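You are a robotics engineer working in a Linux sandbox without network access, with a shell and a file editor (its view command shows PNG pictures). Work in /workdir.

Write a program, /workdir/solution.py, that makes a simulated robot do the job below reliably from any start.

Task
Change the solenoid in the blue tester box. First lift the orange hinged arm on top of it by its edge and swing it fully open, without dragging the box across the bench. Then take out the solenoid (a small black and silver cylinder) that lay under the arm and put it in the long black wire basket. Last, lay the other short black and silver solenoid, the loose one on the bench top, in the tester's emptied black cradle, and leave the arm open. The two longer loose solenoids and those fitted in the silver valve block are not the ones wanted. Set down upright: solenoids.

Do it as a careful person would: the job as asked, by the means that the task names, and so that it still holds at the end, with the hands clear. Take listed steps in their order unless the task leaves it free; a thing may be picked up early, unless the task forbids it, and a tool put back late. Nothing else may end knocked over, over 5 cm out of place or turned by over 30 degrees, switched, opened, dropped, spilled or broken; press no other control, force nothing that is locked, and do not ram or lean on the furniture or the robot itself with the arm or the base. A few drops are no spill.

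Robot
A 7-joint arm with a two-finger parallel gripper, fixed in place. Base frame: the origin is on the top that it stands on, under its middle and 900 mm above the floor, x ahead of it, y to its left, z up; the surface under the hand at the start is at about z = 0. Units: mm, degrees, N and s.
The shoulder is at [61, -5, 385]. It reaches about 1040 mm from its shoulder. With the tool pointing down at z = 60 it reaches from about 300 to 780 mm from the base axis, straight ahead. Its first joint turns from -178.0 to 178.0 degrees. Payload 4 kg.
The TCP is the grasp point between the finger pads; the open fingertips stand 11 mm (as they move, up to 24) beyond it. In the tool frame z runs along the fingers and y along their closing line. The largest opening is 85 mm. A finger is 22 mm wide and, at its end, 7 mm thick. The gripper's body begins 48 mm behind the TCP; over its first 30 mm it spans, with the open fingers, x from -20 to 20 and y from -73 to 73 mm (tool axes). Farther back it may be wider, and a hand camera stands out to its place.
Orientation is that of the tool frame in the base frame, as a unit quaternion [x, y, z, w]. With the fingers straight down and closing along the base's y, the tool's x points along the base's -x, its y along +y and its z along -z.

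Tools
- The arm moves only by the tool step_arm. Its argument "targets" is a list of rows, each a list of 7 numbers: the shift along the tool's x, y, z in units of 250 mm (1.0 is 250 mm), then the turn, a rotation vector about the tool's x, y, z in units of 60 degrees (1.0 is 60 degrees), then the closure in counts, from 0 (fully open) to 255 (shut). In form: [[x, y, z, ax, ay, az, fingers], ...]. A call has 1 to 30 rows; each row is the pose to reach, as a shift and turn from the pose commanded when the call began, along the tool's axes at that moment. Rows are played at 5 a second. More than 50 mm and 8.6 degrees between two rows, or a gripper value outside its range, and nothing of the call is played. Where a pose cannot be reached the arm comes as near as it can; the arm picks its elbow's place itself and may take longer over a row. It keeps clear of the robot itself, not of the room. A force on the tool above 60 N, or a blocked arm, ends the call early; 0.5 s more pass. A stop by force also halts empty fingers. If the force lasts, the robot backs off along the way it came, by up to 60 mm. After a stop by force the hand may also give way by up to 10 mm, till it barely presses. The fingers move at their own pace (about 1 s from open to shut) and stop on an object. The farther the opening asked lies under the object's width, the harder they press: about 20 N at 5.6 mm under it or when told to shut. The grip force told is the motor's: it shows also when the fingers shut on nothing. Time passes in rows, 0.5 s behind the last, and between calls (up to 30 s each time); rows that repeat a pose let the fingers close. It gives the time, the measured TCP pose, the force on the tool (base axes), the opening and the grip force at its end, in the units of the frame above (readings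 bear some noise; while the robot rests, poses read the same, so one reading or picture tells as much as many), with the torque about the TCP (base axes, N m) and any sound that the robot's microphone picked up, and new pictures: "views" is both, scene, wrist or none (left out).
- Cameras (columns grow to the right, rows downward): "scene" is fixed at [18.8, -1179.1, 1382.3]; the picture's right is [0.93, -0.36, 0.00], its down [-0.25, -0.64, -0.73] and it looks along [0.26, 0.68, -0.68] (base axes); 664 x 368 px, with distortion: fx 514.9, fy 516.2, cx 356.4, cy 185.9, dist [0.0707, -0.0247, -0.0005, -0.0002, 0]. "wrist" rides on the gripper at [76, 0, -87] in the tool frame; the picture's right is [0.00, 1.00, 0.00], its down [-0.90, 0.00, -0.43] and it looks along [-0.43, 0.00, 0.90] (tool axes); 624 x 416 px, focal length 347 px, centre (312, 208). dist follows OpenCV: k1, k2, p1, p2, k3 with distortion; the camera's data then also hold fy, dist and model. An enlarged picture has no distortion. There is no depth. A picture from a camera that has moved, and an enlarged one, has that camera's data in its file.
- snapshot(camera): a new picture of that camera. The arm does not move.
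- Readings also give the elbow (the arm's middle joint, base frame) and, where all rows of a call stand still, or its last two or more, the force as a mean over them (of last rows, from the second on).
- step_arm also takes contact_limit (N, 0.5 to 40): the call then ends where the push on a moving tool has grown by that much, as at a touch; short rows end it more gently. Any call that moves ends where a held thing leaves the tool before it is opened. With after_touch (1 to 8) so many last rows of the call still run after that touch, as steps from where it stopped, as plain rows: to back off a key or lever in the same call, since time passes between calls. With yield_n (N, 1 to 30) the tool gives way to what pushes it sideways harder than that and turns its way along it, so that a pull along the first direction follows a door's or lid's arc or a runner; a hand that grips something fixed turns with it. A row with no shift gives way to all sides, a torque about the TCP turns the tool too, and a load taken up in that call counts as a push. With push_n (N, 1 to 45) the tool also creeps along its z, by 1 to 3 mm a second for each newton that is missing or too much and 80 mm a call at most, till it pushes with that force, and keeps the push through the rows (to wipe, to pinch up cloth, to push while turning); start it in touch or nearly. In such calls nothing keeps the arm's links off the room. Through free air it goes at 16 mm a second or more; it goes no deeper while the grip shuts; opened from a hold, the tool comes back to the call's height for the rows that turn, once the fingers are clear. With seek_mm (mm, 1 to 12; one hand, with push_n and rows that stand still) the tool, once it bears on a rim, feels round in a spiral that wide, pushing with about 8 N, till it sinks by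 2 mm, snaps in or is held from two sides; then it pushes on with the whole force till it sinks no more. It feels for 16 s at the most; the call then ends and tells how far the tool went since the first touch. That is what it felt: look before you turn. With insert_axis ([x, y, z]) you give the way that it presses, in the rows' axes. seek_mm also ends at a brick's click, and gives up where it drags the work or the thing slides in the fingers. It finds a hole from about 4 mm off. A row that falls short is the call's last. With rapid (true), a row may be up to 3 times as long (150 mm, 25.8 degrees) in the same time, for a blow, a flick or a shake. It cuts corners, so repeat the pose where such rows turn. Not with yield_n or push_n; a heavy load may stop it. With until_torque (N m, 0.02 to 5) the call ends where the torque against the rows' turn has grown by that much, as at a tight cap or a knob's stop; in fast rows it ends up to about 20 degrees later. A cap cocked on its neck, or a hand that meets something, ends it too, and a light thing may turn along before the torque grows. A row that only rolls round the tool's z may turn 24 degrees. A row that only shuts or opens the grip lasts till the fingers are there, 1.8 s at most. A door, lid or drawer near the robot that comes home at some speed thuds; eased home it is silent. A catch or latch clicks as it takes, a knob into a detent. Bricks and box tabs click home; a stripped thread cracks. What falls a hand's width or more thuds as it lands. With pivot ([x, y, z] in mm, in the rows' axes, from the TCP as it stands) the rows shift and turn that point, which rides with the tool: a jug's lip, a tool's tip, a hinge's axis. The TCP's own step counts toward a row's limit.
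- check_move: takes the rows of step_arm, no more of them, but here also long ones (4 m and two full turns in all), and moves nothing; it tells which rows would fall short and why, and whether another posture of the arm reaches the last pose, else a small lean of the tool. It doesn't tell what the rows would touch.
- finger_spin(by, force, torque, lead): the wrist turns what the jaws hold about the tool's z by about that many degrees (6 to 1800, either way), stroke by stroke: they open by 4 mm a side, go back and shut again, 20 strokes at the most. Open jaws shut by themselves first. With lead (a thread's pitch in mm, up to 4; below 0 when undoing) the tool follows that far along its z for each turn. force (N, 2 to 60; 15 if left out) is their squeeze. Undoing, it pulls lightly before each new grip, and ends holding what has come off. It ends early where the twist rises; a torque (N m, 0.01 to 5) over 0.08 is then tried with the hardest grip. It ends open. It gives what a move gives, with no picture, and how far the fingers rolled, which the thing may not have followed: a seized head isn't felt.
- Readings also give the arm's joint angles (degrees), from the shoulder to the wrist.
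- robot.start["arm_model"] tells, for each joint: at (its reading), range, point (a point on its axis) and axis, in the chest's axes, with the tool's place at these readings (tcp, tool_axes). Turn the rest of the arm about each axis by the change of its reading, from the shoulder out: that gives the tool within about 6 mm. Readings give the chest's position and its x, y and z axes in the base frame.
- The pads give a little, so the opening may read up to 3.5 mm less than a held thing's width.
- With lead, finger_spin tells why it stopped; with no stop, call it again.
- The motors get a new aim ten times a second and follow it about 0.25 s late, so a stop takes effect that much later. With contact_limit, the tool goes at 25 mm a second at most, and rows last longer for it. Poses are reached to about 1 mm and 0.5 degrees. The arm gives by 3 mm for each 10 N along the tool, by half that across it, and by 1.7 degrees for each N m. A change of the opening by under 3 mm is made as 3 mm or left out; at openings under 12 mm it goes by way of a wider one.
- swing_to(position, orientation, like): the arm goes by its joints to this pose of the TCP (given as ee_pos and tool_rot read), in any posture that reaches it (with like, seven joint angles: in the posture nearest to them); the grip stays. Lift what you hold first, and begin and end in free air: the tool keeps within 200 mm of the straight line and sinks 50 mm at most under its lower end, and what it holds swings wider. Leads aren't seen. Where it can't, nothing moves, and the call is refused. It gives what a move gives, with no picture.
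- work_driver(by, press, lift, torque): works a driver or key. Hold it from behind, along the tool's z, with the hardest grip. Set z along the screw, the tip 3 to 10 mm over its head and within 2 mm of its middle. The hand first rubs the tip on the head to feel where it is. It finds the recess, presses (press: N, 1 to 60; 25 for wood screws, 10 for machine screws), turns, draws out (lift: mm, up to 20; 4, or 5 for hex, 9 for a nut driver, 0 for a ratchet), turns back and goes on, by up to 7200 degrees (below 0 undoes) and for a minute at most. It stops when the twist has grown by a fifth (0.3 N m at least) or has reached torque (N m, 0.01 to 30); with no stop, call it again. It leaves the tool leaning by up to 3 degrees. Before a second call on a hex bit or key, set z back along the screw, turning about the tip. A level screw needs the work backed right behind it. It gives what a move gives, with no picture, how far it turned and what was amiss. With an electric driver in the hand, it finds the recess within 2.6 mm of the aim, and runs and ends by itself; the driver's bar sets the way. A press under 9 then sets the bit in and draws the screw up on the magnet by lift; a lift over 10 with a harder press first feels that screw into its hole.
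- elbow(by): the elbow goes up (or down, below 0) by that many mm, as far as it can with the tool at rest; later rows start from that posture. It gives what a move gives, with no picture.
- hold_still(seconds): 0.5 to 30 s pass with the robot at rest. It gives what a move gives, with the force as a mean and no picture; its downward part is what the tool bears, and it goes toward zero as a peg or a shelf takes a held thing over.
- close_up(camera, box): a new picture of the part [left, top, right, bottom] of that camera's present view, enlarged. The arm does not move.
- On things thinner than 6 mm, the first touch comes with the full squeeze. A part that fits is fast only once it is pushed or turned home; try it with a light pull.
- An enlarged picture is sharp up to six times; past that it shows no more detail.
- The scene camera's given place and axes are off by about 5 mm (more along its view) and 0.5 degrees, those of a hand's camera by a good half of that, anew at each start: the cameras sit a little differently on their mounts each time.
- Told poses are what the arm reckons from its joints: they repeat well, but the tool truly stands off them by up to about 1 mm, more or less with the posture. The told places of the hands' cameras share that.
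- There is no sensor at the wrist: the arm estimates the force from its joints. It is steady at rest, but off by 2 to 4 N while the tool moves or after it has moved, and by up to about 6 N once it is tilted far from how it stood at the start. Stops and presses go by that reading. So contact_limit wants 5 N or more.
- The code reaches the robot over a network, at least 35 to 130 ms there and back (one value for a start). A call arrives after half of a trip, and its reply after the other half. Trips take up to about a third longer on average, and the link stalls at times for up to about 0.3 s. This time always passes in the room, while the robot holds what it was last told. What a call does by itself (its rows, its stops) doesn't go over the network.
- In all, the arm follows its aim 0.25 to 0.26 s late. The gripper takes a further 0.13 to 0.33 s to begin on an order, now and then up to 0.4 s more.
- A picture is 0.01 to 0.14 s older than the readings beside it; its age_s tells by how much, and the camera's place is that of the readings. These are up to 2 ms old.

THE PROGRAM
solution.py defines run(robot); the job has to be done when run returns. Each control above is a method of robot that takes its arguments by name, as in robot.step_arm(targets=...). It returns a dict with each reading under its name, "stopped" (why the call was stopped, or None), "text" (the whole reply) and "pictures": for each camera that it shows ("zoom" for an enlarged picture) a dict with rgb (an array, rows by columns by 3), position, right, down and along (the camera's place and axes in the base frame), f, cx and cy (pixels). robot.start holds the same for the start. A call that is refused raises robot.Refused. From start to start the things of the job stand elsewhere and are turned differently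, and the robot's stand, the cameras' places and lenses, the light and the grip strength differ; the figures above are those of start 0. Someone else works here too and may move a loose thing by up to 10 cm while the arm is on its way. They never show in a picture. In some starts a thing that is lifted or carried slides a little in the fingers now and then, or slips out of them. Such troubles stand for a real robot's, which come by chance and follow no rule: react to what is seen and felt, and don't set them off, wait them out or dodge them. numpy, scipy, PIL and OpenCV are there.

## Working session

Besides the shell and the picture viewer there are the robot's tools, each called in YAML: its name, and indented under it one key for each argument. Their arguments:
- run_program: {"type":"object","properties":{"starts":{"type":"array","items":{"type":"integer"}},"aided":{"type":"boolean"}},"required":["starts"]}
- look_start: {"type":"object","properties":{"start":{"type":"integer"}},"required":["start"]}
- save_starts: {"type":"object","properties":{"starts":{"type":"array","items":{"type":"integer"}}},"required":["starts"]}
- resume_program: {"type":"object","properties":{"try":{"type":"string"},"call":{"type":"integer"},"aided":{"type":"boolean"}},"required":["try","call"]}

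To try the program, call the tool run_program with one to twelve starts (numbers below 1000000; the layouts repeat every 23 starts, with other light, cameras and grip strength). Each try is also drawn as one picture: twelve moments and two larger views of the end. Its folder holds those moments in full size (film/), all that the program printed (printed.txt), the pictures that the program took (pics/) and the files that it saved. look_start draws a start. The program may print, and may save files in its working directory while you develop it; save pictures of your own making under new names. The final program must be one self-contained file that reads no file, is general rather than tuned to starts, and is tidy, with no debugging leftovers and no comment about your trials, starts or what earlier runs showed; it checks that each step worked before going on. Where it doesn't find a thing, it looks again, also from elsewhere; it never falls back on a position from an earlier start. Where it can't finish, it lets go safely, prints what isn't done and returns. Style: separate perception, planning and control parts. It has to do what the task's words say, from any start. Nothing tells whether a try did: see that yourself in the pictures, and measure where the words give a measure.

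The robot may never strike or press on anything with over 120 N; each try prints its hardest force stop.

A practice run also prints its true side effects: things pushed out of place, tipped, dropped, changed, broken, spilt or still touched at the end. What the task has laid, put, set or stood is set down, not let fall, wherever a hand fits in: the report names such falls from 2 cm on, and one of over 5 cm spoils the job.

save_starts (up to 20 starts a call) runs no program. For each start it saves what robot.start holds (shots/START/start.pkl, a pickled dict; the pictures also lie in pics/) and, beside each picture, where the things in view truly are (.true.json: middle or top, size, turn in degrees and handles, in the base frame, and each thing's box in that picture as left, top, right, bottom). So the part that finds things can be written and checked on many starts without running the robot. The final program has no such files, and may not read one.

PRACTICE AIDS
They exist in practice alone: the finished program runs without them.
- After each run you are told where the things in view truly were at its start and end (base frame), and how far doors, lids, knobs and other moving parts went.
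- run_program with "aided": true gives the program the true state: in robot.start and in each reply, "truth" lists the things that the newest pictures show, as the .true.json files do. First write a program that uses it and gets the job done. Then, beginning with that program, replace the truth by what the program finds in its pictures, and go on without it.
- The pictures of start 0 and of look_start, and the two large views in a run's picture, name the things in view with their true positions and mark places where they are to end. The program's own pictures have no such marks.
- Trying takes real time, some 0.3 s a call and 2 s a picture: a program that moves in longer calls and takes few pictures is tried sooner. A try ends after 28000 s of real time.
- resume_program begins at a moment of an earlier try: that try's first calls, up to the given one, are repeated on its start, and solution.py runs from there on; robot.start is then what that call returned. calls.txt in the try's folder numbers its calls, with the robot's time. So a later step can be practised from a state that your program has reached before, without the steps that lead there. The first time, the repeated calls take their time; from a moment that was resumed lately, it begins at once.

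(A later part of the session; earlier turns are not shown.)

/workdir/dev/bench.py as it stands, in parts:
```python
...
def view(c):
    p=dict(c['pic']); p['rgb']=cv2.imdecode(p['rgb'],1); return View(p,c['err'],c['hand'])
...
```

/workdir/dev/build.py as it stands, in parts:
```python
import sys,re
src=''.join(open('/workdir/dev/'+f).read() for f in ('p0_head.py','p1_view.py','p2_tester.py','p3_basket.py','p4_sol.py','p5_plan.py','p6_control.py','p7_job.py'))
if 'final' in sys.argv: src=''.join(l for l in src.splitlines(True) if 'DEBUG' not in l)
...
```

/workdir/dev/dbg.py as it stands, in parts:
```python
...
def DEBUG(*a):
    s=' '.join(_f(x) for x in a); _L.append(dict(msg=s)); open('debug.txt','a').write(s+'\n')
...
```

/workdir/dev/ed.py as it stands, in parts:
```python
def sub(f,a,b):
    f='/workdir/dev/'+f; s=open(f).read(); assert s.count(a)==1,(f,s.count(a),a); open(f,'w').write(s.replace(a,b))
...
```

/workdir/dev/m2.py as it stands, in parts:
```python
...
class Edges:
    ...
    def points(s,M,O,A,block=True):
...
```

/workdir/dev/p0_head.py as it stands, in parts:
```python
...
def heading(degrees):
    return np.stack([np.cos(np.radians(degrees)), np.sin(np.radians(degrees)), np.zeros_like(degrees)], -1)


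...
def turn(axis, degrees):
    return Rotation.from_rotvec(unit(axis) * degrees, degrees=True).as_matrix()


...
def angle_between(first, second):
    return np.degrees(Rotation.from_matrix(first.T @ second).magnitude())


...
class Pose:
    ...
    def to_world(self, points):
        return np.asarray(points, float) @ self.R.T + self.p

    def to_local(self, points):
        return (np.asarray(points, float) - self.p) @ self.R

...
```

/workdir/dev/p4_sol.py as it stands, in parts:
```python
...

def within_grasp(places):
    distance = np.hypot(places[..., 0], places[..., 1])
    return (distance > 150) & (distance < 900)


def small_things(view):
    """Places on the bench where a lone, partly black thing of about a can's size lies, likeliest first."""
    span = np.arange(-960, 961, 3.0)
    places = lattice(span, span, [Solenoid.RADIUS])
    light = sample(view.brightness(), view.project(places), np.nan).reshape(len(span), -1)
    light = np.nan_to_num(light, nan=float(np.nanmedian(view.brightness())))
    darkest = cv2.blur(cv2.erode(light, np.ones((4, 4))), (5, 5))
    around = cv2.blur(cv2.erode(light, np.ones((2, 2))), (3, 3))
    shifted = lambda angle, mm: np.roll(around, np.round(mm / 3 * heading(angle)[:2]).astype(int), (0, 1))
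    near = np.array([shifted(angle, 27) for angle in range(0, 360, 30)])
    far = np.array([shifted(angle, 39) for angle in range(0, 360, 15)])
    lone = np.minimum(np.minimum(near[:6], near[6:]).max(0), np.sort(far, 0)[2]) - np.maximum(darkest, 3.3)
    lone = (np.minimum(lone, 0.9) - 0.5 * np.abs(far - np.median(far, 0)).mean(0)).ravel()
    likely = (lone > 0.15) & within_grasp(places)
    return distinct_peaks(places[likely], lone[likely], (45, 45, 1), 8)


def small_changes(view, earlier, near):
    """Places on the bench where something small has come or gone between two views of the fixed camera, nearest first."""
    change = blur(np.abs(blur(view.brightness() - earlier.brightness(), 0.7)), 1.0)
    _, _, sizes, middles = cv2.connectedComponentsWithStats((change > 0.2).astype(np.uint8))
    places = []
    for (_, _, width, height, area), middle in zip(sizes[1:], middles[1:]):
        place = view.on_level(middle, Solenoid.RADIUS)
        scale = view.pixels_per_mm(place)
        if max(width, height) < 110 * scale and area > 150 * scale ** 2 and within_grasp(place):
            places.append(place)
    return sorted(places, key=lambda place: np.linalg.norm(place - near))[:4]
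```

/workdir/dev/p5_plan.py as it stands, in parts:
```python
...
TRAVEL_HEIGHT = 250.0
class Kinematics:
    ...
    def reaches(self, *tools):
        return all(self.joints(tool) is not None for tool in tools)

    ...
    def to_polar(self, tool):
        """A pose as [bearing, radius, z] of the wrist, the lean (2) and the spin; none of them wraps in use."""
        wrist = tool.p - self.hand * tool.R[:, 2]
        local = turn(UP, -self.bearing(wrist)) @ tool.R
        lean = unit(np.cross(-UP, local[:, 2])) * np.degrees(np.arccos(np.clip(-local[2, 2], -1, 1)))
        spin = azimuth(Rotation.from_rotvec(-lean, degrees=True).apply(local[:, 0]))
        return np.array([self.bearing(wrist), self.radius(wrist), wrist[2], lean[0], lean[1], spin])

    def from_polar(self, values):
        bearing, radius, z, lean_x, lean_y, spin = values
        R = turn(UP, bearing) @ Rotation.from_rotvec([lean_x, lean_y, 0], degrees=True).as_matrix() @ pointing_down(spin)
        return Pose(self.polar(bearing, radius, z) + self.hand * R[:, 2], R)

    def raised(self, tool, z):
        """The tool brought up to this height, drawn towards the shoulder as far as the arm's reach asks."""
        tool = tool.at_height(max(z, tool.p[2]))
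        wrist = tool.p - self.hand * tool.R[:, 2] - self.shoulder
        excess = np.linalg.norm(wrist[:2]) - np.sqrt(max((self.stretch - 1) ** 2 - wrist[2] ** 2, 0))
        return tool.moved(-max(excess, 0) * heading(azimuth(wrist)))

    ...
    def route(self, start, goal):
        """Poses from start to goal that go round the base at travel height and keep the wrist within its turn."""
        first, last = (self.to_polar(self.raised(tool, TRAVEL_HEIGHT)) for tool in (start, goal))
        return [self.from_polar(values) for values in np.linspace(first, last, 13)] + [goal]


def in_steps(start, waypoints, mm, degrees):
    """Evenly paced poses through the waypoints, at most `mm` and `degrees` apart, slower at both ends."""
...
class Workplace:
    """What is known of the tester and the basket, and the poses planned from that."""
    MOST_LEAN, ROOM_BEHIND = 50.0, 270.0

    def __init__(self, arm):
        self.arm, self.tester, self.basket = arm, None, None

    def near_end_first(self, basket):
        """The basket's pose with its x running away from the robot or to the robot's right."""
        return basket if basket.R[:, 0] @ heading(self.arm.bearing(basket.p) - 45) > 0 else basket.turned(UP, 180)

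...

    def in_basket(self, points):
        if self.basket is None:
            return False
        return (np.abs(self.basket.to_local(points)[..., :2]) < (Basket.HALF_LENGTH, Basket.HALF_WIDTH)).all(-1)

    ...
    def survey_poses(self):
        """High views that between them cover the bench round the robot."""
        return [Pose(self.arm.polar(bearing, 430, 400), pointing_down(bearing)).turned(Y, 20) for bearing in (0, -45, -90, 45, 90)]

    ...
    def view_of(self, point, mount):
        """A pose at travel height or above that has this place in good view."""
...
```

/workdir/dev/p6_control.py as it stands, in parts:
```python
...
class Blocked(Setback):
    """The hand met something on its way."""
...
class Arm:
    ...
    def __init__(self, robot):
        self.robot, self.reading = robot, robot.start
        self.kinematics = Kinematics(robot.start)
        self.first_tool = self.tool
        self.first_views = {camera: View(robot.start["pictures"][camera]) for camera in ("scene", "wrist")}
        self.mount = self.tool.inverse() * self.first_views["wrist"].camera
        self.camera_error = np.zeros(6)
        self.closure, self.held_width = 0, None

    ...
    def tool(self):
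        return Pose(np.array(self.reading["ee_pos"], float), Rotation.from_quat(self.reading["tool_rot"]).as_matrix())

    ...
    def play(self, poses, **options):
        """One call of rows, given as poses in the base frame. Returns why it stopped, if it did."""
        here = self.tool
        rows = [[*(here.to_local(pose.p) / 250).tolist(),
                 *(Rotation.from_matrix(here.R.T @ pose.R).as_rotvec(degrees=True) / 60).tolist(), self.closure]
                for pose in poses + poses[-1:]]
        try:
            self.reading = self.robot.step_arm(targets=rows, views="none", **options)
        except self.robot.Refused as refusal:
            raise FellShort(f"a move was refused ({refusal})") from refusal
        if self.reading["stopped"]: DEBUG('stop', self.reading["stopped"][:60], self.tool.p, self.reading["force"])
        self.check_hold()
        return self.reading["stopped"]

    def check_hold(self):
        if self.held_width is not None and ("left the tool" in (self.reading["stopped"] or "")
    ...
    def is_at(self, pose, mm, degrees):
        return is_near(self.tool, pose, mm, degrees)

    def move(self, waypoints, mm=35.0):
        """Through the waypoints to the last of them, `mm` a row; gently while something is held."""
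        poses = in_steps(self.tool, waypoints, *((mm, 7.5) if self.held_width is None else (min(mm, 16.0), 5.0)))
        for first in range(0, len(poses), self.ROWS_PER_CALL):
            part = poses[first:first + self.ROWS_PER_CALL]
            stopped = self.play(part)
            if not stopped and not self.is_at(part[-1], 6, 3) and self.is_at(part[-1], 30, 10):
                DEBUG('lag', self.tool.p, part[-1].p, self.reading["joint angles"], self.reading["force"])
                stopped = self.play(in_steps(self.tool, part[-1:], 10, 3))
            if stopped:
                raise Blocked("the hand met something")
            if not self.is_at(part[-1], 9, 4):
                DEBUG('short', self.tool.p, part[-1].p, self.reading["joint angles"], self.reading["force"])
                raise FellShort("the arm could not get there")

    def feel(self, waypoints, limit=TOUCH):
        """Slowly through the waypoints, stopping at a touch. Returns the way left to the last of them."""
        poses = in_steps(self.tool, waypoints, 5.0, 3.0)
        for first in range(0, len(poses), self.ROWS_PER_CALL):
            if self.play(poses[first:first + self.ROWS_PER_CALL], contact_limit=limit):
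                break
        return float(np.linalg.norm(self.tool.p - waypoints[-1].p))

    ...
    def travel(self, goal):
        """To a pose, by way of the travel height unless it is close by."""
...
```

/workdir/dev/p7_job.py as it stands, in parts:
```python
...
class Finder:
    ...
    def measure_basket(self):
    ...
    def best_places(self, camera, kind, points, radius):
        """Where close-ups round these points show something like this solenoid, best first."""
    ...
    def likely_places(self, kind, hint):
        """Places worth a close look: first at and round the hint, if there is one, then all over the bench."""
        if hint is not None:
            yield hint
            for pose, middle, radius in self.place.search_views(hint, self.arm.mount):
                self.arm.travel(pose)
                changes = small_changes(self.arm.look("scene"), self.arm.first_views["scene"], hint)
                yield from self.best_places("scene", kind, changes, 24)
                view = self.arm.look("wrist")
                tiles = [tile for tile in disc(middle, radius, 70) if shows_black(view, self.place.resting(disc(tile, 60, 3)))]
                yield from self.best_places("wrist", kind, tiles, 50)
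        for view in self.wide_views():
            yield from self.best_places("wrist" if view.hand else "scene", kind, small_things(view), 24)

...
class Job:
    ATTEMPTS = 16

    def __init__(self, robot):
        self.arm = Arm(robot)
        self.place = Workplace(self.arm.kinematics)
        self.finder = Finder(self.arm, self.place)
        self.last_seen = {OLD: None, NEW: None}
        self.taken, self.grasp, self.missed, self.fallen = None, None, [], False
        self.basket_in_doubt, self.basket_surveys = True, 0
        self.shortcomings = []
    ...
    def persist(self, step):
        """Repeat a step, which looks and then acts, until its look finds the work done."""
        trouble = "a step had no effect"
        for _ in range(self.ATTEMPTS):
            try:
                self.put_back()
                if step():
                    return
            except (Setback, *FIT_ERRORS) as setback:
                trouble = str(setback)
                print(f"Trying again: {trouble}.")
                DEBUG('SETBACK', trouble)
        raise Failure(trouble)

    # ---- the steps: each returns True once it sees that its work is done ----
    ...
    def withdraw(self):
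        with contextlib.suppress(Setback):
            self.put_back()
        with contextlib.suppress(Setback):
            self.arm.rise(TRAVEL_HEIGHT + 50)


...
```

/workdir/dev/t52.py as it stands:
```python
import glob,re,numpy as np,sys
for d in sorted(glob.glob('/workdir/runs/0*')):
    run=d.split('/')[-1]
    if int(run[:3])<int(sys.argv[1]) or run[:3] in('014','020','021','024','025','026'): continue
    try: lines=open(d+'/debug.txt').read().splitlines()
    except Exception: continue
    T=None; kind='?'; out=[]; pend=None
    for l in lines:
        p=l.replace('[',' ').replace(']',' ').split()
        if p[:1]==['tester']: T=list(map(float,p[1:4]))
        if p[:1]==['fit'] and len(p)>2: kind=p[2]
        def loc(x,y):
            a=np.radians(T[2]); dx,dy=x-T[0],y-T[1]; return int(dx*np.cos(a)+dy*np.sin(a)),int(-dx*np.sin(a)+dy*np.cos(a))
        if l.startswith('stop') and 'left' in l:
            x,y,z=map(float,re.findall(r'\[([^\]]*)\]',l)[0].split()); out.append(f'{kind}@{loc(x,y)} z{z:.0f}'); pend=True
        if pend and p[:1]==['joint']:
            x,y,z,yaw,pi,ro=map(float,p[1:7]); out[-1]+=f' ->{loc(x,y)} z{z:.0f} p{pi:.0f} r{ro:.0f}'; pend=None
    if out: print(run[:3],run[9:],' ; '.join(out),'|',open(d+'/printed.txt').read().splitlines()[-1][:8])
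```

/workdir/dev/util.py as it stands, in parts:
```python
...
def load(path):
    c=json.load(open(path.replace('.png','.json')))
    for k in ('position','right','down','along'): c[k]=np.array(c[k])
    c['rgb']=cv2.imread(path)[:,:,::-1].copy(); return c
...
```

```bash
cd /workdir/dev; for s in 2 5 9 10 12; do echo == $s; cat ../runs/028_start$s/printed.txt; grep -v -E '^  #|^fit|^kinds|^set-down|^refit|^arm|^rim|^tester|^basket fit' ../runs/028_start$s/debug.txt | tail -n +3 | cut -c1-110 | grep -E 'truth|grasp|grip|SETB|short|stop' | awk '/truth/{last=$0; next} {if(last!="")print last; last=""; print} END{print last}' ; done; python t52.py 28
```

```text
== 2
Done: the old solenoid is in the basket, the new one in the cradle, and the orange arm is open.
grip 9.90 39.5
   truth spare [854.0 -1.0 19.0] -46.0 tilt 30 [0.0 39.0]
basket short 0.33 0.00 [-2.0 1.5 -2.9]
grasp 104.1 10.0 [13.1 -11.0 -129.9]
grasp 104.1 10.0 [13.1 -11.0 -129.9]
grip 9.90 40.0
   truth spare [511.0 56.0 95.0] -44.0 tilt 1 [79.0 110.0]
cradle short 1.54 -0.00 [-0.2 1.1 2.9]
grip 9.90 40.2
   truth spare [858.0 -3.0 21.0] -47.0 tilt 2 [5.0 37.0]
basket short 1.08 0.00 [-1.1 -0.1 -1.1]
   truth spare [857.0 -3.0 19.0] -47.0 tilt 0 [4.0 35.0]
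== 5
Trying again: the fingers met something beside the old solenoid.
Done: the old solenoid is in the basket, the new one in the cradle, and the orange arm is open.
stop stopped in row 12: the force on the tool changed by as much  [458.1 201.3 135.5] [0.1 0.8 1.7]
SETBACK the fingers met something beside the old solenoid
grip 10.0 24.4
   truth spare [797.0 106.0 20.0] -42.0 tilt 1 [4.0 36.0]
basket short 0.20 0.00 [-0.7 0.9 -0.6]

== 9
Done: the old solenoid is in the basket, the new one in the cradle, and the orange arm is open.
   truth spare [551.0 85.0 95.0] -45.0 tilt 0 [79.0 110.0]
grip 9.90 20.4
   truth spare [850.0 -98.0 26.0] -31.0 tilt 18 [3.0 50.0]
basket short 1.80 0.00 [-1.9 0.4 -0.2]
   truth spare [848.0 -94.0 19.0] -29.0 tilt 0 [4.0 35.0]
== 10
Trying again: the solenoid slipped out of the fingers.
Trying again: the solenoid slipped out of the fingers.
Trying again: the solenoid slipped out of the fingers.
The old solenoid fell into the basket; it lies upright there.
Done: the old solenoid is in the basket, the new one in the cradle, and the orange arm is open.
grip 51.1 32.8
   truth spare [475.0 96.0 94.0] -44.0 tilt 31 [75.0 113.0]
stop stopped in row 7: the held thing left the tool; the commande [473.6 79.4 154.9] [0.9 0.5 -1.7]
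SETBACK the solenoid slipped out of the fingers
grasp 14.6 51.3 [-0.6 -0.4 -146.8]
grip 50.7 31.9
   truth spare [474.0 92.0 95.0] -45.0 tilt 2 [79.0 111.0]
stop stopped in row 7: the force on the tool changed by as much a [469.7 86.8 105.1] [0.0 0.2 1.2]
cradle short 1.82 -0.00 [0.0 0.2 1.2]
   truth spare [475.0 91.0 94.0] -45.0 tilt 0 [79.0 110.0]
grip 51.1 34.0
   truth spare [471.0 95.0 94.0] -46.0 tilt 0 [79.0 110.0]
stop stopped in row 6: the held thing left the tool; the commande [473.8 91.0 153.9] [1.0 1.5 -3.0]
SETBACK the solenoid slipped out of the fingers
grip 50.7 32.6
   truth spare [777.0 -26.0 19.0] -50.0 tilt 0 [4.0 35.0]
stop stopped in row 14: the held thing left the tool; the command [777.4 -29.6 125.9] [0.2 1.6 0.0]
SETBACK the solenoid slipped out of the fingers

== 12
Trying again: the solenoid slipped out of the fingers.
Trying again: the solenoid slipped out of the fingers.
Not done: turn the old solenoid upright (it lies in the basket where the hand cannot take it).
grip 51.1 33.9
   truth spare [763.0 -88.0 19.0] -58.0 tilt 30 [0.0 38.0]
stop stopped in row 3: the held thing left the tool; the commande [760.4 -93.0 177.8] [0.4 -0.5 0.8]
SETBACK the solenoid slipped out of the fingers
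grasp 32.5 51.3 [0.2 3.1 -142.2]
grasp 32.5 51.3 [0.2 3.1 -142.2]
grip 51.7 31.4
   truth spare [772.0 -57.0 15.0] -58.0 tilt 108 [-1.0 31.0]
stop stopped in row 7: the held thing left the tool; the commande [762.7 -88.3 104.1] [-0.9 1.6 0.7]
SETBACK the solenoid slipped out of the fingers
grasp inf None None

028 10 old@(7, -8) z155 ->(0, 1) z91 p-1 r-30 ; old@(0, 0) z154 ->(-1, 0) z92 p-0 r0 ; old@(300, 128) z126 | Done: th
028 12 old@(283, 69) z178 ; old@(281, 74) z104 | Not done
```

```bash
cd /workdir; python - <<'E'
import json,glob,numpy as np,collections
A=collections.defaultdict(list)
for s in range(40):
    T={}
    for f in glob.glob(f'/workdir/shots/{s}/pics/*.true.json'):
        for t in json.load(open(f))['things']: T[t['name']]=t
    te=T['solenoid tester']; c=np.array(te['centre']); y=np.radians(te['yaw']); R=np.array([[np.cos(y),-np.sin(y)],[np.sin(y),np.cos(y)]])
    A['BASE'].append((*((0-c[:2])@R),0,0))
    for n,t in T.items():
        p=np.array(t.get('centre') or t.get('top')); top=(t.get('foot_top_z') or [0,p[2]])[1]
        A[n].append((*((p[:2]-c[:2])@R),top,np.linalg.norm(p[:2]-c[:2])))
for n,v in A.items():
    v=np.array(v); print(f'{n:32s} n={len(v):2d} x {v[:,0].min():6.0f}..{v[:,0].max():6.0f}  y {v[:,1].min():6.0f}..{v[:,1].max():6.0f} top {v[:,2].max():5.0f} dist {v[:,3].min():5.0f}..{v[:,3].max():5.0f}')
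E
```

```text
BASE                             n=40 x   -370..  -170  y   -450..  -400 top     0 dist     0..    0
probe arm                        n=40 x     -1..     1  y     24..    25 top   115 dist    24..   25
spare solenoid                   n=40 x      8..     8  y     -0..     0 top   110 dist     8..    8
mesh basket                      n=30 x    345..   436  y     24..   216 top     5 dist   373..  486
lock-up solenoid                 n=40 x    -38..   303  y   -540..  -320 top    31 dist   348..  613
tester cradle                    n=40 x      0..     0  y      0..     0 top    79 dist     0..    0
solenoid tester                  n=40 x      0..     0  y      0..     0 top   119 dist     0..    0
solenoid tester plug             n=21 x    -40..   -40  y    293..   293 top   220 dist   295..  296
bath lid                         n=19 x   -380..  -380  y     49..    50 top   227 dist   383..  384
ultrasonic bath plug             n=12 x   -320..  -320  y    293..   293 top   290 dist   433..  434
steel parts dish                 n=21 x    110..   110  y   -211..  -209 top    42 dist   237..  238
test key                         n=19 x     80..    81  y    -81..   -80 top    35 dist   113..  114
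tester on key                    n=21 x     40..    40  y    -81..   -80 top    35 dist    89..   91
servo cover                      n=14 x    -20..   -20  y   -221..  -219 top    12 dist   220..  222
spacer sleeve                    n= 1 x    404..   404  y   -192..  -192 top     7 dist   447..  447
valve body bolt                  n= 1 x    421..   421  y   -149..  -149 top     8 dist   446..  446
solenoid tester cord             n=11 x    -37..   -36  y    206..   206 top    38 dist   209..  210
funnel                           n=10 x   -160..  -160  y   -221..  -219 top   125 dist   271..  272
ultrasonic bath                  n= 8 x   -380..  -380  y     50..    50 top   185 dist   383..  383
bath start key                   n= 7 x   -320..  -320  y    -44..   -44 top    45 dist   323..  323
bath heat key                    n= 7 x   -280..  -279  y    -44..   -43 top    45 dist   283..  283
ultrasonic bath cord             n= 7 x   -339..  -339  y    251..   251 top    68 dist   422..  422
lid                              n= 3 x   -620..  -619  y    190..   190 top   227 dist   648..  649
paint brush                      n= 1 x   -400..  -400  y   -200..  -200 top    17 dist   447..  447
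measuring jug                    n= 1 x   -610..  -610  y    -30..   -30 top   145 dist   610..  610
```

View /workdir/start0/pics/000_scene.png

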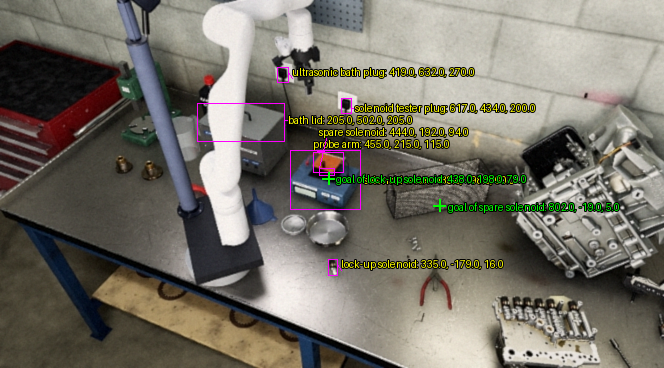

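```bash
cd /workdir/dev; cat ed.py; cp -r /workdir/dev /tmp/dev_bak_1440 2>/dev/null; python - <<'E'
from ed import *
sub('p4_sol.py','''def within_grasp(places):
    distance = np.hypot(places[..., 0], places[..., 1])
    return (distance > 150) & (distance < 900)


def small_things(view):
    """Places on the bench where a lone, partly black thing of about a can's size lies, likeliest first."""''','''def small_things(view, in_area):
    """Places in an area of the bench where a lone, partly black thing of about a can's size lies, likeliest first."""''')
sub('p4_sol.py','(lone > 0.15) & within_grasp(places)','(lone > 0.15) & in_area(places)')
sub('p4_sol.py','''def small_changes(view, earlier, near):
    """Places on the bench where something small has come or gone between two views of the fixed camera, nearest first."""''','''def small_changes(view, earlier, in_area, near):
    """Places in an area where something small has come or gone between two views of the fixed camera, nearest first."""''')
sub('p4_sol.py','and within_grasp(place):','and in_area(place):')
sub('p5_plan.py','''        """Poses from start to goal that go round the base at travel height and keep the wrist within its turn."""
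        first, last = (self.to_polar(self.raised(tool, TRAVEL_HEIGHT)) for tool in (start, goal))
        return [self.from_polar(values) for values in np.linspace(first, last, 13)] + [goal]
''','''        """Poses from start to goal at travel height that keep the wrist within its turn.
        They run straight, except where they have to go round the base."""
        first, last = (self.to_polar(self.raised(tool, TRAVEL_HEIGHT)) for tool in (start, goal))
        stages = np.linspace(first, last, 13)
        swept = np.sin(np.radians(np.linspace(0, np.clip(abs(last[0] - first[0]), 1, 160), 13)))
        stages[:, 1] = np.maximum(swept[-1] / (swept[::-1] / first[1] + swept / last[1]), min(first[1], last[1], 430))
        return [*map(self.from_polar, stages), goal]
''')
sub('p5_plan.py','MOST_LEAN, ROOM_BEHIND = 50.0, 270.0','MOST_LEAN, ROOM_BEHIND, WORK_RADIUS = 50.0, 270.0, 720.0')
sub('p5_plan.py','''    def in_basket(self, points):''','''    def in_work_area(self, points):
        """Round the tester, on this side of its wall, and within the hand's reach."""
        x, y, _ = np.moveaxis(self.tester.to_local(points), -1, 0)
        from_base = np.hypot(points[..., 0], points[..., 1])
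        return (np.hypot(x, y) < self.WORK_RADIUS) & (y < self.ROOM_BEHIND + 45) & (from_base > 150) & (from_base < 900)

    def in_basket(self, points):''')
sub('p7_job.py','self.arm.first_views["scene"], hint)','self.arm.first_views["scene"], self.place.in_work_area, hint)')
sub('p7_job.py','''            yield from self.best_places("wrist" if view.hand else "scene", kind, small_things(view), 24)''','''            things = small_things(view, self.place.in_work_area)
            yield from self.best_places("wrist" if view.hand else "scene", kind, things, 24)''')
sub('p7_job.py','''first at and round the hint, if there is one, then all over the bench."""''','''first at and round the hint, if there is one, then all over the work area."""''')
sub('p6_control.py','self.closure, self.held_width = 0, None','self.closure, self.held_width, self.collisions = 0, None, 0')
sub('p6_control.py','''        poses = in_steps(self.tool, waypoints, *((mm, 7.5) if self.held_width is None else (min(mm, 16.0), 5.0)))
''','''        start = self.tool
        poses = in_steps(start, waypoints, *((mm, 7.5) if self.held_width is None else (min(mm, 16.0), 5.0)))
''')
sub('p6_control.py','''            if stopped:
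                raise Blocked("the hand met something")
            if not self.is_at(part[-1], 9, 4):''','''            if stopped:
                self.back_off([start, *poses])
                raise Blocked("the hand met something")
            if not self.is_at(part[-1], 9, 4):''')
sub('p6_control.py','''    def feel(self, waypoints, limit=TOUCH):''','''    def back_off(self, way):
        """After a collision: two rows back along the way that led to it."""
        self.collisions += 1
        reached = np.argmin([np.linalg.norm(pose.p - self.tool.p) + 3 * angle_between(pose.R, self.tool.R) for pose in way])
        self.play(in_steps(self.tool, way[max(reached - 2, 0):max(reached, 1)][::-1], 15, 5)[:self.ROWS_PER_CALL])

    def feel(self, waypoints, limit=TOUCH):''')
sub('p6_control.py','''        if self.reading["stopped"]:
            raise Blocked("the hand met something")

    def swing(''','''        if self.reading["stopped"]:
            self.collisions += 1
            raise Blocked("the hand met something")

    def swing(''')
sub('p7_job.py','    ATTEMPTS = 16\n','    ATTEMPTS, COLLISIONS = 16, 3\n')
sub('p7_job.py','''                trouble = str(setback)
                print(f"Trying again: {trouble}.")
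''','''                trouble = str(setback)
                if self.arm.collisions >= self.COLLISIONS:
                    break
                print(f"Trying again: {trouble}.")
''')
E
grep -n "within_grasp\|small_things\|small_changes" *.py | head; cat build.py; cat dbg.py | head -60
cat > area.py <<'E'

def _run(robot):
    job=Job(robot); job.persist(job.open_tester); job.finder.measure_basket(); P=job.place; A=job.arm
    for pose in P.survey_poses():
        A.travel(pose); DEBUG('survey', A.tool.p, A.reading['force'])
    for ang in (170,20,195,-20,155,5,180,-45,120,60,215):
        pts=P.tester.to_world(np.arange(0,720,5.)[:,None]*heading(float(ang))); pts=pts[P.in_work_area(pts)]
        point=pts[-1]; pose=P.view_of(point,A.mount)
        if pose is None or not P.arm.reaches(pose): DEBUG('area',ang,'no view'); continue
        try:
            A.travel(pose); DEBUG('area',ang,P.tester.to_local(point),P.tester.to_local(A.tool.p),A.reading['force'])
        except Setback as s: DEBUG('area SETBACK',ang,str(s),P.tester.to_local(point),P.tester.to_local(A.tool.p))
    job.withdraw()
E
python build.py area.py
```

```text
def sub(f,a,b):
    f='/workdir/dev/'+f; s=open(f).read(); assert s.count(a)==1,(f,s.count(a),a); open(f,'w').write(s.replace(a,b))
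def between(f,a,z,b):
    f='/workdir/dev/'+f; s=open(f).read(); assert s.count(a)==1,(f,s.count(a),a); i=s.index(a); j=s.index(z,i+len(a)); open(f,'w').write(s[:i]+b+s[j:])
old_p4_sol.py:119:def small_things(view, level):
p4_sol.py:281:def small_things(view, in_area):
p4_sol.py:298:def small_changes(view, earlier, in_area, near):
p7_job.py:130:                changes = small_changes(self.arm.look("scene"), self.arm.first_views["scene"], self.place.in_work_area, hint)
p7_job.py:136:            things = small_things(view, self.place.in_work_area)
t10.py:8:        P=small_things(View(d['pictures'][c]),12); e=[np.linalg.norm((p-T['lock-up solenoid']['centre'])[:2]) for p in P]
t11.py:9:    for p in small_things(v,12): cv2.circle(im,tuple(v.project(p).round().astype(int)),12,(0,0,255),1)
t50.py:18:            a,b=small_things(v),small_changes(v,first,P+[120,-120,0]); print(run[:3]+run[9:],n,P[:2].astype(int),rank(a),rank(b),len(b),end=' | ')
t51.py:6:    for q in small_changes(v,first): cv2.circle(d,tuple(v.project(q).astype(int).tolist()),9,(0,0,255),1)
x_collect.py:12:    for p in small_things(v,12)[:6]: arm.close_up('scene',p,59); DEBUG('DATA cand',p)
import sys,re
src=''.join(open('/workdir/dev/'+f).read() for f in ('p0_head.py','p1_view.py','p2_tester.py','p3_basket.py','p4_sol.py','p5_plan.py','p6_control.py','p7_job.py'))
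if 'final' in sys.argv: src=''.join(l for l in src.splitlines(True) if 'DEBUG' not in l)
else: src+=open('/workdir/dev/dbg.py').read()
for extra in sys.argv[1:]:
    if extra.endswith('.py'): src+=open('/workdir/dev/'+extra).read()
compile(src,'s','exec'); open('/workdir/solution.py','w').write(src); print(len(src.splitlines()),'lines')


import pickle as _pk, time as _tm
_L=[]; _T={}
def _f(a):
    if isinstance(a,(float,np.floating)): return f'{a:.2f}' if abs(a)<10 else f'{a:.1f}'
    if isinstance(a,(np.ndarray,list)): return '['+' '.join(f'{x:.1f}' for x in np.ravel(a))+']'
    return str(a)
def DEBUG(*a):
    s=' '.join(_f(x) for x in a); _L.append(dict(msg=s)); open('debug.txt','a').write(s+'\n')
class _Spy:
    def __init__(s,r): s._r=r; s.start=r.start; s.Refused=r.Refused; s.n=0; s.keep('start',{},r.start)
    def keep(s,name,kw,o):
        _L.append(dict(name=name,n=s.n,kw=kw,o={k:v for k,v in o.items() if k!='pictures'},pics={k:{kk:(cv2.imencode('.png',vv)[1] if kk=='rgb' else vv) for kk,vv in p.items()} for k,p in (o.get('pictures') or {}).items()}))
        for t in o.get('truth') or []:
            if t['name'] in('spare solenoid','lock-up solenoid'):
                c=np.array(t['centre']); old=_T.get(t['name'])
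                if old is None or np.linalg.norm(old[0]-c)>1.5 or abs(old[1]-t['tilt'])>2: DEBUG('   truth',t['name'][:5],c,t['yaw'],'tilt',t['tilt'],t['foot_top_z']); _T[t['name']]=(c,t['tilt'])
    def __getattr__(s,name):
        def f(**kw):
            if s.n>900: raise SystemExit('call budget')
            o=getattr(s._r,name)(**kw); s.n+=1
            if name in('snapshot','close_up'): DEBUG(f'  #{s.n} t={o.get("time_s")}',name,kw['camera'])
            s.keep(name,kw,o); return o
        return f
_run=run
def run(robot):
    try: _run(_Spy(robot))
    finally: _pk.dump(_L,open('log.pkl','wb'))
2149 lines
```

run_program:
  starts: [0,2,4,6,9,12]

```text
start 0: the program ran to its end; ended at 174 s after 66 calls; force stops 0; side effects: none; picture: runs/029_start0/film.png
truly, at the start (base frame, mm): probe arm middle [455.0, 215.0, 115.0], turned to 0.1 degrees (shut -9.0, open 106.0); spare solenoid middle [444.0, 192.0, 94.0], turned -45.0 degrees; mesh basket top [802.0, -19.0, 5.0], turned 173.0 degrees; lock-up solenoid middle [335.0, -179.0, 16.0], turned -96.0 degrees; tester cradle top [438.0, 198.0, 79.0], turned -45.0 degrees; solenoid tester middle [438.0, 198.0, 60.0], turned -45.0 degrees; solenoid tester plug middle [617.0, 434.0, 200.0], turned -45.0 degrees; bath lid middle [205.0, 502.0, 205.0], turned -45.0 degrees; ultrasonic bath plug middle [419.0, 632.0, 270.0], turned -45.0 degrees
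truly, at the end (base frame, mm): probe arm middle [494.0, 254.0, 152.0], turned to 106.0 degrees (shut -9.0, open 106.0); spare solenoid middle [444.0, 192.0, 95.0], turned -45.0 degrees; mesh basket top [802.0, -19.0, 5.0], turned 173.0 degrees; lock-up solenoid middle [335.0, -179.0, 16.0], turned -96.0 degrees; tester cradle top [438.0, 198.0, 79.0], turned -45.0 degrees; solenoid tester middle [438.0, 198.0, 60.0], turned -45.0 degrees; pump hub bush middle [-170.0, 523.0, 45.0], slid to 0.0 (shut 0.0, open 15.0); pump hub middle [-170.0, 523.0, 20.0], turned -45.0 degrees; sun gear bush middle [-269.0, 594.0, 45.0], slid to 0.0 (shut 0.0, open 15.0); paint brush middle [14.0, 339.0, 8.0], turned -40.0 degrees; sun gear middle [-269.0, 594.0, 20.0], turned -45.0 degrees; measuring jug middle [-14.0, 608.0, 73.0], turned 45.0 degrees
truly, parts that move: probe arm turns from -9 (shut) to 106 (open) degrees: 0.1 at the start, 0.1 to 106 on the way, 106 at the end; tester on key slides from 0 (shut) to 2 (open) mm: -0 at the start, -0 to -0 on the way, -0 at the end; test key slides from 0 (shut) to 2 (open) mm: -0 at the start, -0 to -0 on the way, -0 at the end; press lever turns from 0 (shut) to 126 (open) degrees: -0 at the start, -0 to -0 on the way, -0 at the end; pump hub bush slides from 0 (shut) to 15 (open) mm: 0 at the start, 0 to 0 on the way, 0 at the end; press ram slides from 0 (shut) to 45 (open) mm: -0 at the start, -0 to -0 on the way, -0 at the end; slotted anvil turns from 0 (shut) to 360 (open) degrees: 0 at the start, 0 to 0 on the way, 0 at the end; sun gear bush slides from 0 (shut) to 15 (open) mm: 0 at the start, 0 to 0 on the way, 0 at the end

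start 2: the program ran to its end; ended at 185 s after 78 calls; force stops 0; side effects: none; picture: runs/029_start2/film.png
truly, at the start (base frame, mm): probe arm middle [526.0, 74.0, 115.0], turned to 0.1 degrees (shut -9.0, open 106.0); spare solenoid middle [515.0, 51.0, 94.0], turned -45.0 degrees; mesh basket top [920.0, -75.0, 5.0], turned -38.0 degrees; lock-up solenoid middle [302.0, -225.0, 16.0], turned 80.0 degrees; tester cradle top [509.0, 57.0, 79.0], turned -45.0 degrees; solenoid tester middle [509.0, 57.0, 60.0], turned -45.0 degrees; test key middle [509.0, -57.0, 35.0], slid to -0.0 (shut 0.0, open 2.0); tester on key middle [480.0, -29.0, 35.0], slid to -0.0 (shut 0.0, open 2.0); solenoid tester plug middle [688.0, 292.0, 200.0], turned -45.0 degrees; steel parts dish middle [438.0, -170.0, 21.0], turned -45.0 degrees; solenoid tester cord middle [628.0, 229.0, 38.0]; servo cover middle [339.0, -85.0, 6.0], turned -45.0 degrees; funnel middle [240.0, 14.0, 63.0], turned -45.0 degrees
truly, at the end (base frame, mm): probe arm middle [564.0, 112.0, 152.0], turned to 106.0 degrees (shut -9.0, open 106.0); spare solenoid middle [515.0, 51.0, 95.0], turned -45.0 degrees; mesh basket top [920.0, -75.0, 5.0], turned -38.0 degrees; lock-up solenoid middle [302.0, -225.0, 16.0], turned 80.0 degrees; tester cradle top [509.0, 57.0, 79.0], turned -45.0 degrees; solenoid tester middle [509.0, 57.0, 60.0], turned -45.0 degrees; bath lid middle [276.0, 361.0, 205.0], turned -45.0 degrees; press lever middle [6.0, 671.0, 370.0], turned to -0.0 degrees (shut 0.0, open 126.0); lid middle [205.0, 629.0, 216.0], turned -45.0 degrees; measuring jug middle [56.0, 467.0, 73.0], turned 45.0 degrees; press ram middle [-92.0, 658.0, 233.0], slid to -0.0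 (shut 0.0, open 45.0); ultrasonic bath middle [276.0, 361.0, 93.0], turned -45.0 degrees; bath start key middle [252.0, 252.0, 45.0], slid to -0.0 (shut 0.0, open 2.0); pump hub bush middle [-99.0, 382.0, 45.0], slid to 0.0 (shut 0.0, open 15.0); gearbox fluid bottle middle [205.0, 629.0, 112.0], turned -45.0 degrees; ultrasonic bath plug middle [490.0, 490.0, 270.0], turned -45.0 degrees
truly, parts that move: probe arm turns from -9 (shut) to 106 (open) degrees: 0.1 at the start, 0.1 to 106 on the way, 106 at the end; test key slides from 0 (shut) to 2 (open) mm: -0 at the start, -0 to -0 on the way, -0 at the end; tester on key slides from 0 (shut) to 2 (open) mm: -0 at the start, -0 to -0 on the way, -0 at the end; bath heat key slides from 0 (shut) to 2 (open) mm: -0 at the start, -0 to -0 on the way, -0 at the end; bath start key slides from 0 (shut) to 2 (open) mm: -0 at the start, -0 to -0 on the way, -0 at the end; slotted anvil turns from 0 (shut) to 360 (open) degrees: 0 at the start, 0 to 0 on the way, 0 at the end; pliers handle turns from 0 (shut) to 24 (open) degrees: -0 at the start, -0 to -0 on the way, -0 at the end; press lever turns from 0 (shut) to 126 (open) degrees: -0 at the start, -0 to -0 on the way, -0 at the end

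start 4: the program ran to its end; ended at 178 s after 71 calls; force stops 0; side effects: none; picture: runs/029_start4/film.png
truly, at the start (base frame, mm): probe arm middle [597.0, 74.0, 115.0], turned to 0.1 degrees (shut -9.0, open 106.0); spare solenoid middle [586.0, 51.0, 94.0], turned -45.0 degrees; mesh basket top [916.0, -106.0, 5.0], turned -30.0 degrees; lock-up solenoid middle [294.0, -270.0, 16.0], turned -81.0 degrees; tester cradle top [580.0, 57.0, 79.0], turned -45.0 degrees; solenoid tester middle [580.0, 57.0, 60.0], turned -45.0 degrees; tester on key middle [551.0, -29.0, 35.0], slid to -0.0 (shut 0.0, open 2.0); test key middle [579.0, -57.0, 35.0], slid to -0.0 (shut 0.0, open 2.0); steel parts dish middle [509.0, -170.0, 21.0], turned -45.0 degrees
truly, at the end (base frame, mm): probe arm middle [635.0, 112.0, 152.0], turned to 106.0 degrees (shut -9.0, open 106.0); spare solenoid middle [586.0, 51.0, 95.0], turned -45.0 degrees; mesh basket top [916.0, -106.0, 5.0], turned -30.0 degrees; lock-up solenoid middle [294.0, -270.0, 16.0], turned -81.0 degrees; tester cradle top [580.0, 57.0, 79.0], turned -45.0 degrees; solenoid tester middle [580.0, 57.0, 60.0], turned -45.0 degrees; press lever middle [77.0, 671.0, 370.0], turned to -0.0 degrees (shut 0.0, open 126.0); bath lid middle [346.0, 361.0, 205.0], turned -45.0 degrees; measuring jug middle [127.0, 467.0, 73.0], turned 45.0 degrees; press ram middle [-21.0, 658.0, 233.0], slid to -0.0 (shut 0.0, open 45.0); lid middle [276.0, 629.0, 216.0], turned -45.0 degrees; pump hub bush middle [-28.0, 382.0, 45.0], slid to 0.0 (shut 0.0, open 15.0); pump hub middle [-28.0, 382.0, 20.0], turned -45.0 degrees; ultrasonic bath middle [346.0, 361.0, 93.0], turned -45.0 degrees; sun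 gear bush middle [-127.0, 452.0, 45.0], slid to 0.0 (shut 0.0, open 15.0); gearbox fluid bottle middle [276.0, 629.0, 112.0], turned -45.0 degrees
truly, parts that move: probe arm turns from -9 (shut) to 106 (open) degrees: 0.1 at the start, 0.1 to 106 on the way, 106 at the end; tester on key slides from 0 (shut) to 2 (open) mm: -0 at the start, -0 to -0 on the way, -0 at the end; test key slides from 0 (shut) to 2 (open) mm: -0 at the start, -0 to -0 on the way, -0 at the end; bath heat key slides from 0 (shut) to 2 (open) mm: -0 at the start, -0 to -0 on the way, -0 at the end; press lever turns from 0 (shut) to 126 (open) degrees: -0 at the start, -0 to -0 on the way, -0 at the end; press ram slides from 0 (shut) to 45 (open) mm: -0 at the start, -0 to -0 on the way, -0 at the end; pump hub bush slides from 0 (shut) to 15 (open) mm: 0 at the start, 0 to 0 on the way, 0 at the end; sun gear bush slides from 0 (shut) to 15 (open) mm: 0 at the start, 0 to 0 on the way, 0 at the end

start 6: the program ran to its end; ended at 182 s after 76 calls; force stops 0; side effects: none; picture: runs/029_start6/film.png
truly, at the start (base frame, mm): probe arm middle [562.0, 38.0, 115.0], turned to 0.1 degrees (shut -9.0, open 106.0); spare solenoid middle [550.0, 15.0, 94.0], turned -45.0 degrees; lock-up solenoid middle [321.0, -246.0, 16.0], turned -54.0 degrees; tester cradle top [544.0, 21.0, 79.0], turned -45.0 degrees; solenoid tester middle [544.0, 21.0, 60.0], turned -45.0 degrees; steel parts dish middle [474.0, -205.0, 21.0], turned -45.0 degrees; test key middle [544.0, -92.0, 35.0], slid to -0.0 (shut 0.0, open 2.0); tester on key middle [516.0, -64.0, 35.0], slid to -0.0 (shut 0.0, open 2.0); servo cover middle [375.0, -120.0, 6.0], turned -45.0 degrees
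truly, at the end (base frame, mm): probe arm middle [600.0, 77.0, 152.0], turned to 106.0 degrees (shut -9.0, open 106.0); spare solenoid middle [550.0, 15.0, 95.0], turned -45.0 degrees; lock-up solenoid middle [321.0, -246.0, 16.0], turned -54.0 degrees; tester cradle top [544.0, 21.0, 79.0], turned -45.0 degrees; solenoid tester middle [544.0, 21.0, 60.0], turned -45.0 degrees; press lever middle [42.0, 636.0, 370.0], turned to -0.0 degrees (shut 0.0, open 126.0); bath lid middle [311.0, 325.0, 205.0], turned -45.0 degrees; lid middle [240.0, 594.0, 216.0], turned -45.0 degrees; measuring jug middle [92.0, 431.0, 73.0], turned 45.0 degrees; press ram middle [-57.0, 622.0, 233.0], slid to -0.0 (shut 0.0, open 45.0); pump hub bush middle [-64.0, 346.0, 45.0], slid to 0.0 (shut 0.0, open 15.0); gearbox fluid bottle middle [240.0, 594.0, 112.0], turned -45.0 degrees; ultrasonic bath middle [311.0, 325.0, 93.0], turned -45.0 degrees; pump hub middle [-64.0, 346.0, 20.0], turned -45.0 degrees; ultrasonic bath plug middle [525.0, 455.0, 270.0], turned -45.0 degrees; sun gear bush middle [-163.0, 417.0, 45.0], slid to 0.0 (shut 0.0, open 15.0)
truly, parts that move: probe arm turns from -9 (shut) to 106 (open) degrees: 0.1 at the start, 0.1 to 106 on the way, 106 at the end; test key slides from 0 (shut) to 2 (open) mm: -0 at the start, -0 to -0 on the way, -0 at the end; tester on key slides from 0 (shut) to 2 (open) mm: -0 at the start, -0 to -0 on the way, -0 at the end; press lever turns from 0 (shut) to 126 (open) degrees: -0 at the start, -0 to -0 on the way, -0 at the end; press ram slides from 0 (shut) to 45 (open) mm: -0 at the start, -0 to -0 on the way, -0 at the end; pump hub bush slides from 0 (shut) to 15 (open) mm: 0 at the start, 0 to 0 on the way, 0 at the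 end; slotted anvil turns from 0 (shut) to 360 (open) degrees: 0 at the start, 0 to 0 on the way, 0 at the end; pliers handle turns from 0 (shut) to 24 (open) degrees: -0 at the start, -0 to -0 on the way, -0 at the end

start 9: the program ran to its end; ended at 178 s after 73 calls; force stops 0; side effects: none; picture: runs/029_start9/film.png
truly, at the start (base frame, mm): probe arm middle [562.0, 109.0, 115.0], turned to 0.1 degrees (shut -9.0, open 106.0); spare solenoid middle [550.0, 86.0, 94.0], turned -45.0 degrees; mesh basket top [914.0, -107.0, 5.0], turned 147.0 degrees; lock-up solenoid middle [503.0, -326.0, 16.0], turned -50.0 degrees; tester cradle top [544.0, 92.0, 79.0], turned -45.0 degrees; solenoid tester middle [544.0, 92.0, 60.0], turned -45.0 degrees; bath lid middle [311.0, 396.0, 205.0], turned -45.0 degrees; ultrasonic bath plug middle [525.0, 525.0, 270.0], turned -45.0 degrees; bath heat key middle [316.0, 259.0, 45.0], slid to -0.0 (shut 0.0, open 2.0); solenoid tester plug middle [723.0, 327.0, 200.0], turned -45.0 degrees; bath start key middle [287.0, 287.0, 45.0], slid to -0.0 (shut 0.0, open 2.0)
truly, at the end (base frame, mm): probe arm middle [600.0, 147.0, 152.0], turned to 106.0 degrees (shut -9.0, open 106.0); spare solenoid middle [550.0, 86.0, 95.0], turned -45.0 degrees; mesh basket top [914.0, -107.0, 5.0], turned 147.0 degrees; lock-up solenoid middle [503.0, -326.0, 16.0], turned -50.0 degrees; tester cradle top [544.0, 92.0, 79.0], turned -45.0 degrees; solenoid tester middle [544.0, 92.0, 60.0], turned -45.0 degrees; bath lid middle [311.0, 396.0, 205.0], turned -45.0 degrees; press lever middle [42.0, 706.0, 370.0], turned to -0.0 degrees (shut 0.0, open 126.0); measuring jug middle [92.0, 502.0, 73.0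], turned 45.0 degrees; lid middle [240.0, 665.0, 216.0], turned -45.0 degrees; press ram middle [-57.0, 693.0, 233.0], slid to -0.0 (shut 0.0, open 45.0); pump hub bush middle [-64.0, 417.0, 45.0], slid to 0.0 (shut 0.0, open 15.0); ultrasonic bath middle [311.0, 396.0, 93.0], turned -45.0 degrees; paint brush middle [120.0, 233.0, 8.0], turned -40.0 degrees; pump hub middle [-64.0, 417.0, 20.0], turned -45.0 degrees; gearbox fluid bottle middle [240.0, 665.0, 112.0], turned -45.0 degrees
truly, parts that move: probe arm turns from -9 (shut) to 106 (open) degrees: 0.1 at the start, 0.1 to 106 on the way, 106 at the end; bath heat key slides from 0 (shut) to 2 (open) mm: -0 at the start, -0 to -0 on the way, -0 at the end; bath start key slides from 0 (shut) to 2 (open) mm: -0 at the start, -0 to -0 on the way, -0 at the end; tester on key slides from 0 (shut) to 2 (open) mm: -0 at the start, -0 to -0 on the way, -0 at the end; test key slides from 0 (shut) to 2 (open) mm: -0 at the start, -0 to -0 on the way, -0 at the end; slotted anvil turns from 0 (shut) to 360 (open) degrees: 0 at the start, 0 to 0 on the way, 0 at the end; pliers handle turns from 0 (shut) to 24 (open) degrees: -0 at the start, -0 to -0 on the way, -0 at the end; press lever turns from 0 (shut) to 126 (open) degrees: -0 at the start, -0 to -0 on the way, -0 at the end

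start 12: the program ran to its end; ended at 180 s after 77 calls; force stops 0; side effects: none; picture: runs/029_start12/film.png
truly, at the start (base frame, mm): probe arm middle [526.0, 74.0, 115.0], turned to 0.1 degrees (shut -9.0, open 106.0); spare solenoid middle [515.0, 51.0, 94.0], turned -45.0 degrees; mesh basket top [833.0, -171.0, 5.0], turned -59.0 degrees; lock-up solenoid middle [218.0, -186.0, 16.0], turned -138.0 degrees; tester cradle top [509.0, 57.0, 79.0], turned -45.0 degrees; solenoid tester middle [509.0, 57.0, 60.0], turned -45.0 degrees; tester on key middle [480.0, -29.0, 35.0], slid to -0.0 (shut 0.0, open 2.0); test key middle [509.0, -57.0, 35.0], slid to -0.0 (shut 0.0, open 2.0); steel parts dish middle [438.0, -170.0, 21.0], turned -45.0 degrees; servo cover middle [339.0, -85.0, 6.0], turned -45.0 degrees
truly, at the end (base frame, mm): probe arm middle [564.0, 112.0, 152.0], turned to 106.0 degrees (shut -9.0, open 106.0); spare solenoid middle [515.0, 51.0, 95.0], turned -45.0 degrees; mesh basket top [833.0, -171.0, 5.0], turned -59.0 degrees; lock-up solenoid middle [218.0, -186.0, 16.0], turned -138.0 degrees; tester cradle top [509.0, 57.0, 79.0], turned -45.0 degrees; solenoid tester middle [509.0, 57.0, 60.0], turned -45.0 degrees; bath lid middle [276.0, 361.0, 205.0], turned -45.0 degrees; press lever middle [6.0, 671.0, 370.0], turned to -0.0 degrees (shut 0.0, open 126.0); lid middle [205.0, 629.0, 216.0], turned -45.0 degrees; measuring jug middle [56.0, 467.0, 73.0], turned 45.0 degrees; press ram middle [-92.0, 658.0, 233.0], slid to -0.0 (shut 0.0, open 45.0); ultrasonic bath middle [276.0, 361.0, 93.0], turned -45.0 degrees; pump hub bush middle [-99.0, 382.0, 45.0], slid to 0.0 (shut 0.0, open 15.0);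 bath start key middle [252.0, 252.0, 45.0], slid to -0.0 (shut 0.0, open 2.0); gearbox fluid bottle middle [205.0, 629.0, 112.0], turned -45.0 degrees; ultrasonic bath plug middle [490.0, 490.0, 270.0], turned -45.0 degrees
truly, parts that move: probe arm turns from -9 (shut) to 106 (open) degrees: 0.1 at the start, 0.1 to 106 on the way, 106 at the end; tester on key slides from 0 (shut) to 2 (open) mm: -0 at the start, -0 to -0 on the way, -0 at the end; test key slides from 0 (shut) to 2 (open) mm: -0 at the start, -0 to -0 on the way, -0 at the end; bath heat key slides from 0 (shut) to 2 (open) mm: -0 at the start, -0 to -0 on the way, -0 at the end; bath start key slides from 0 (shut) to 2 (open) mm: -0 at the start, -0 to -0 on the way, -0 at the end; pliers handle turns from 0 (shut) to 24 (open) degrees: -0 at the start, -0 to -0 on the way, -0 at the end; press lever turns from 0 (shut) to 126 (open) degrees: -0 at the start, -0 to -0 on the way, -0 at the end; press ram slides from 0 (shut) to 45 (open) mm: -0 at the start, -0 to -0 on the way, -0 at the end
```

```bash
cd /workdir/dev; grep -h -E '^(area|survey|lag|short|stop|swing)' ../runs/029_start{4,0}/debug.txt | cut -c1-130; grep -c SETBACK ../runs/029*/debug.txt; python build.py; cat s.sh
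```

```text
survey [489.5 -0.3 399.9] [2.2 0.5 1.2]
survey [364.6 -304.8 400.8] [1.9 1.8 0.8]
survey [59.6 -430.5 400.1] [2.4 3.0 1.9]
survey [364.1 304.1 399.4] [3.3 1.8 0.0]
survey [59.6 429.7 400.7] [1.0 1.2 -1.2]
area 170 [-704.1 124.2 0.0] [-686.5 100.3 250.2] [0.4 1.7 0.3]
area 20 [324.2 118.0 0.0] [322.4 78.7 299.8] [1.4 1.5 0.0]
area 195 [-690.6 -185.1 0.0] [-665.1 -200.2 250.0] [0.3 0.8 1.2]
area -20 [483.9 -176.1 0.0] [455.1 -183.8 251.3] [1.4 1.1 0.9]
area 155 [-648.0 302.2 0.0] [-635.6 198.9 250.3] [1.6 2.8 0.0]
area 5 [383.5 33.6 0.0] [358.4 17.5 250.3] [0.8 1.3 -0.5]
area 180 [-715.0 0.0 0.0] [-694.6 -21.8 249.5] [2.2 2.3 0.4]
area -45 [505.6 -505.6 0.0] [475.5 -502.0 249.9] [0.2 1.2 0.7]
area 120 [-180.0 311.8 0.0] [-185.2 187.9 249.7] [2.6 2.5 -0.2]
area 60 [157.5 272.8 0.0] [139.4 216.7 250.4] [1.8 1.5 1.3]
short [-56.2 271.4 247.4] [-136.9 191.8 250.0] [71.1 16.5 -49.9 129.2 21.2 37.9 -22.5] [1.3 1.4 0.4]
swing refused
swing refused
swing refused
swing refused
area SETBACK 215 the arm found no way into its working posture [-585.7 -410.1 0.0] [-564.5 -108.8 400.1]
survey [489.9 -0.0 399.5] [0.4 -0.1 -0.4]
survey [364.1 -303.4 400.2] [0.0 0.1 -0.7]
survey [60.5 -429.9 400.3] [0.3 0.4 -1.3]
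survey [364.3 304.7 400.7] [0.2 -1.1 1.0]
survey [60.6 430.3 399.9] [-0.3 -1.1 -1.2]
area 170 [-704.1 124.2 0.0] [-682.1 103.8 250.0] [0.9 -0.7 -0.8]
area 20 [474.5 172.7 0.0] [417.9 67.0 300.2] [-0.3 -0.9 -0.7]
area 195 [-690.6 -185.1 0.0] [-661.6 -196.0 249.9] [0.2 -0.9 -1.5]
area -20 [671.9 -244.5 0.0] [642.1 -250.1 250.0] [-1.3 -0.5 -0.2]
area 155 [-648.0 302.2 0.0] [-630.2 225.2 250.0] [-0.1 -0.1 -1.2]
area 5 [572.8 50.1 0.0] [547.6 34.8 249.7] [-0.9 -1.8 -0.3]
area 180 [-715.0 0.0 0.0] [-690.3 -16.0 250.3] [0.2 -1.0 -0.2]
area -45 [505.6 -505.6 0.0] [475.7 -501.3 249.8] [-0.6 -0.5 -0.6]
area 120 [-180.0 311.8 0.0] [-177.9 185.0 250.2] [1.2 -0.8 -0.1]
area 60 [180.0 311.8 0.0] [169.0 201.2 249.9] [0.1 0.6 -0.6]
area 215 [-585.7 -410.1 0.0] [-555.4 -410.3 249.5] [0.2 -0.5 0.0]
../runs/029_start0/debug.txt:0
../runs/029_start12/debug.txt:1
../runs/029_start2/debug.txt:1
../runs/029_start4/debug.txt:1
../runs/029_start6/debug.txt:1
../runs/029_start9/debug.txt:1
2136 lines
#!/bin/bash
# brief log of runs
for d in /workdir/runs/$1*; do echo "== $(basename $d)"; grep -E "${2:-^(  joint|in hand|cradle short|basket short|SETBACK|stop|lag|short|sides|set-down|grip )}" $d/debug.txt | cut -c1-120; done
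```

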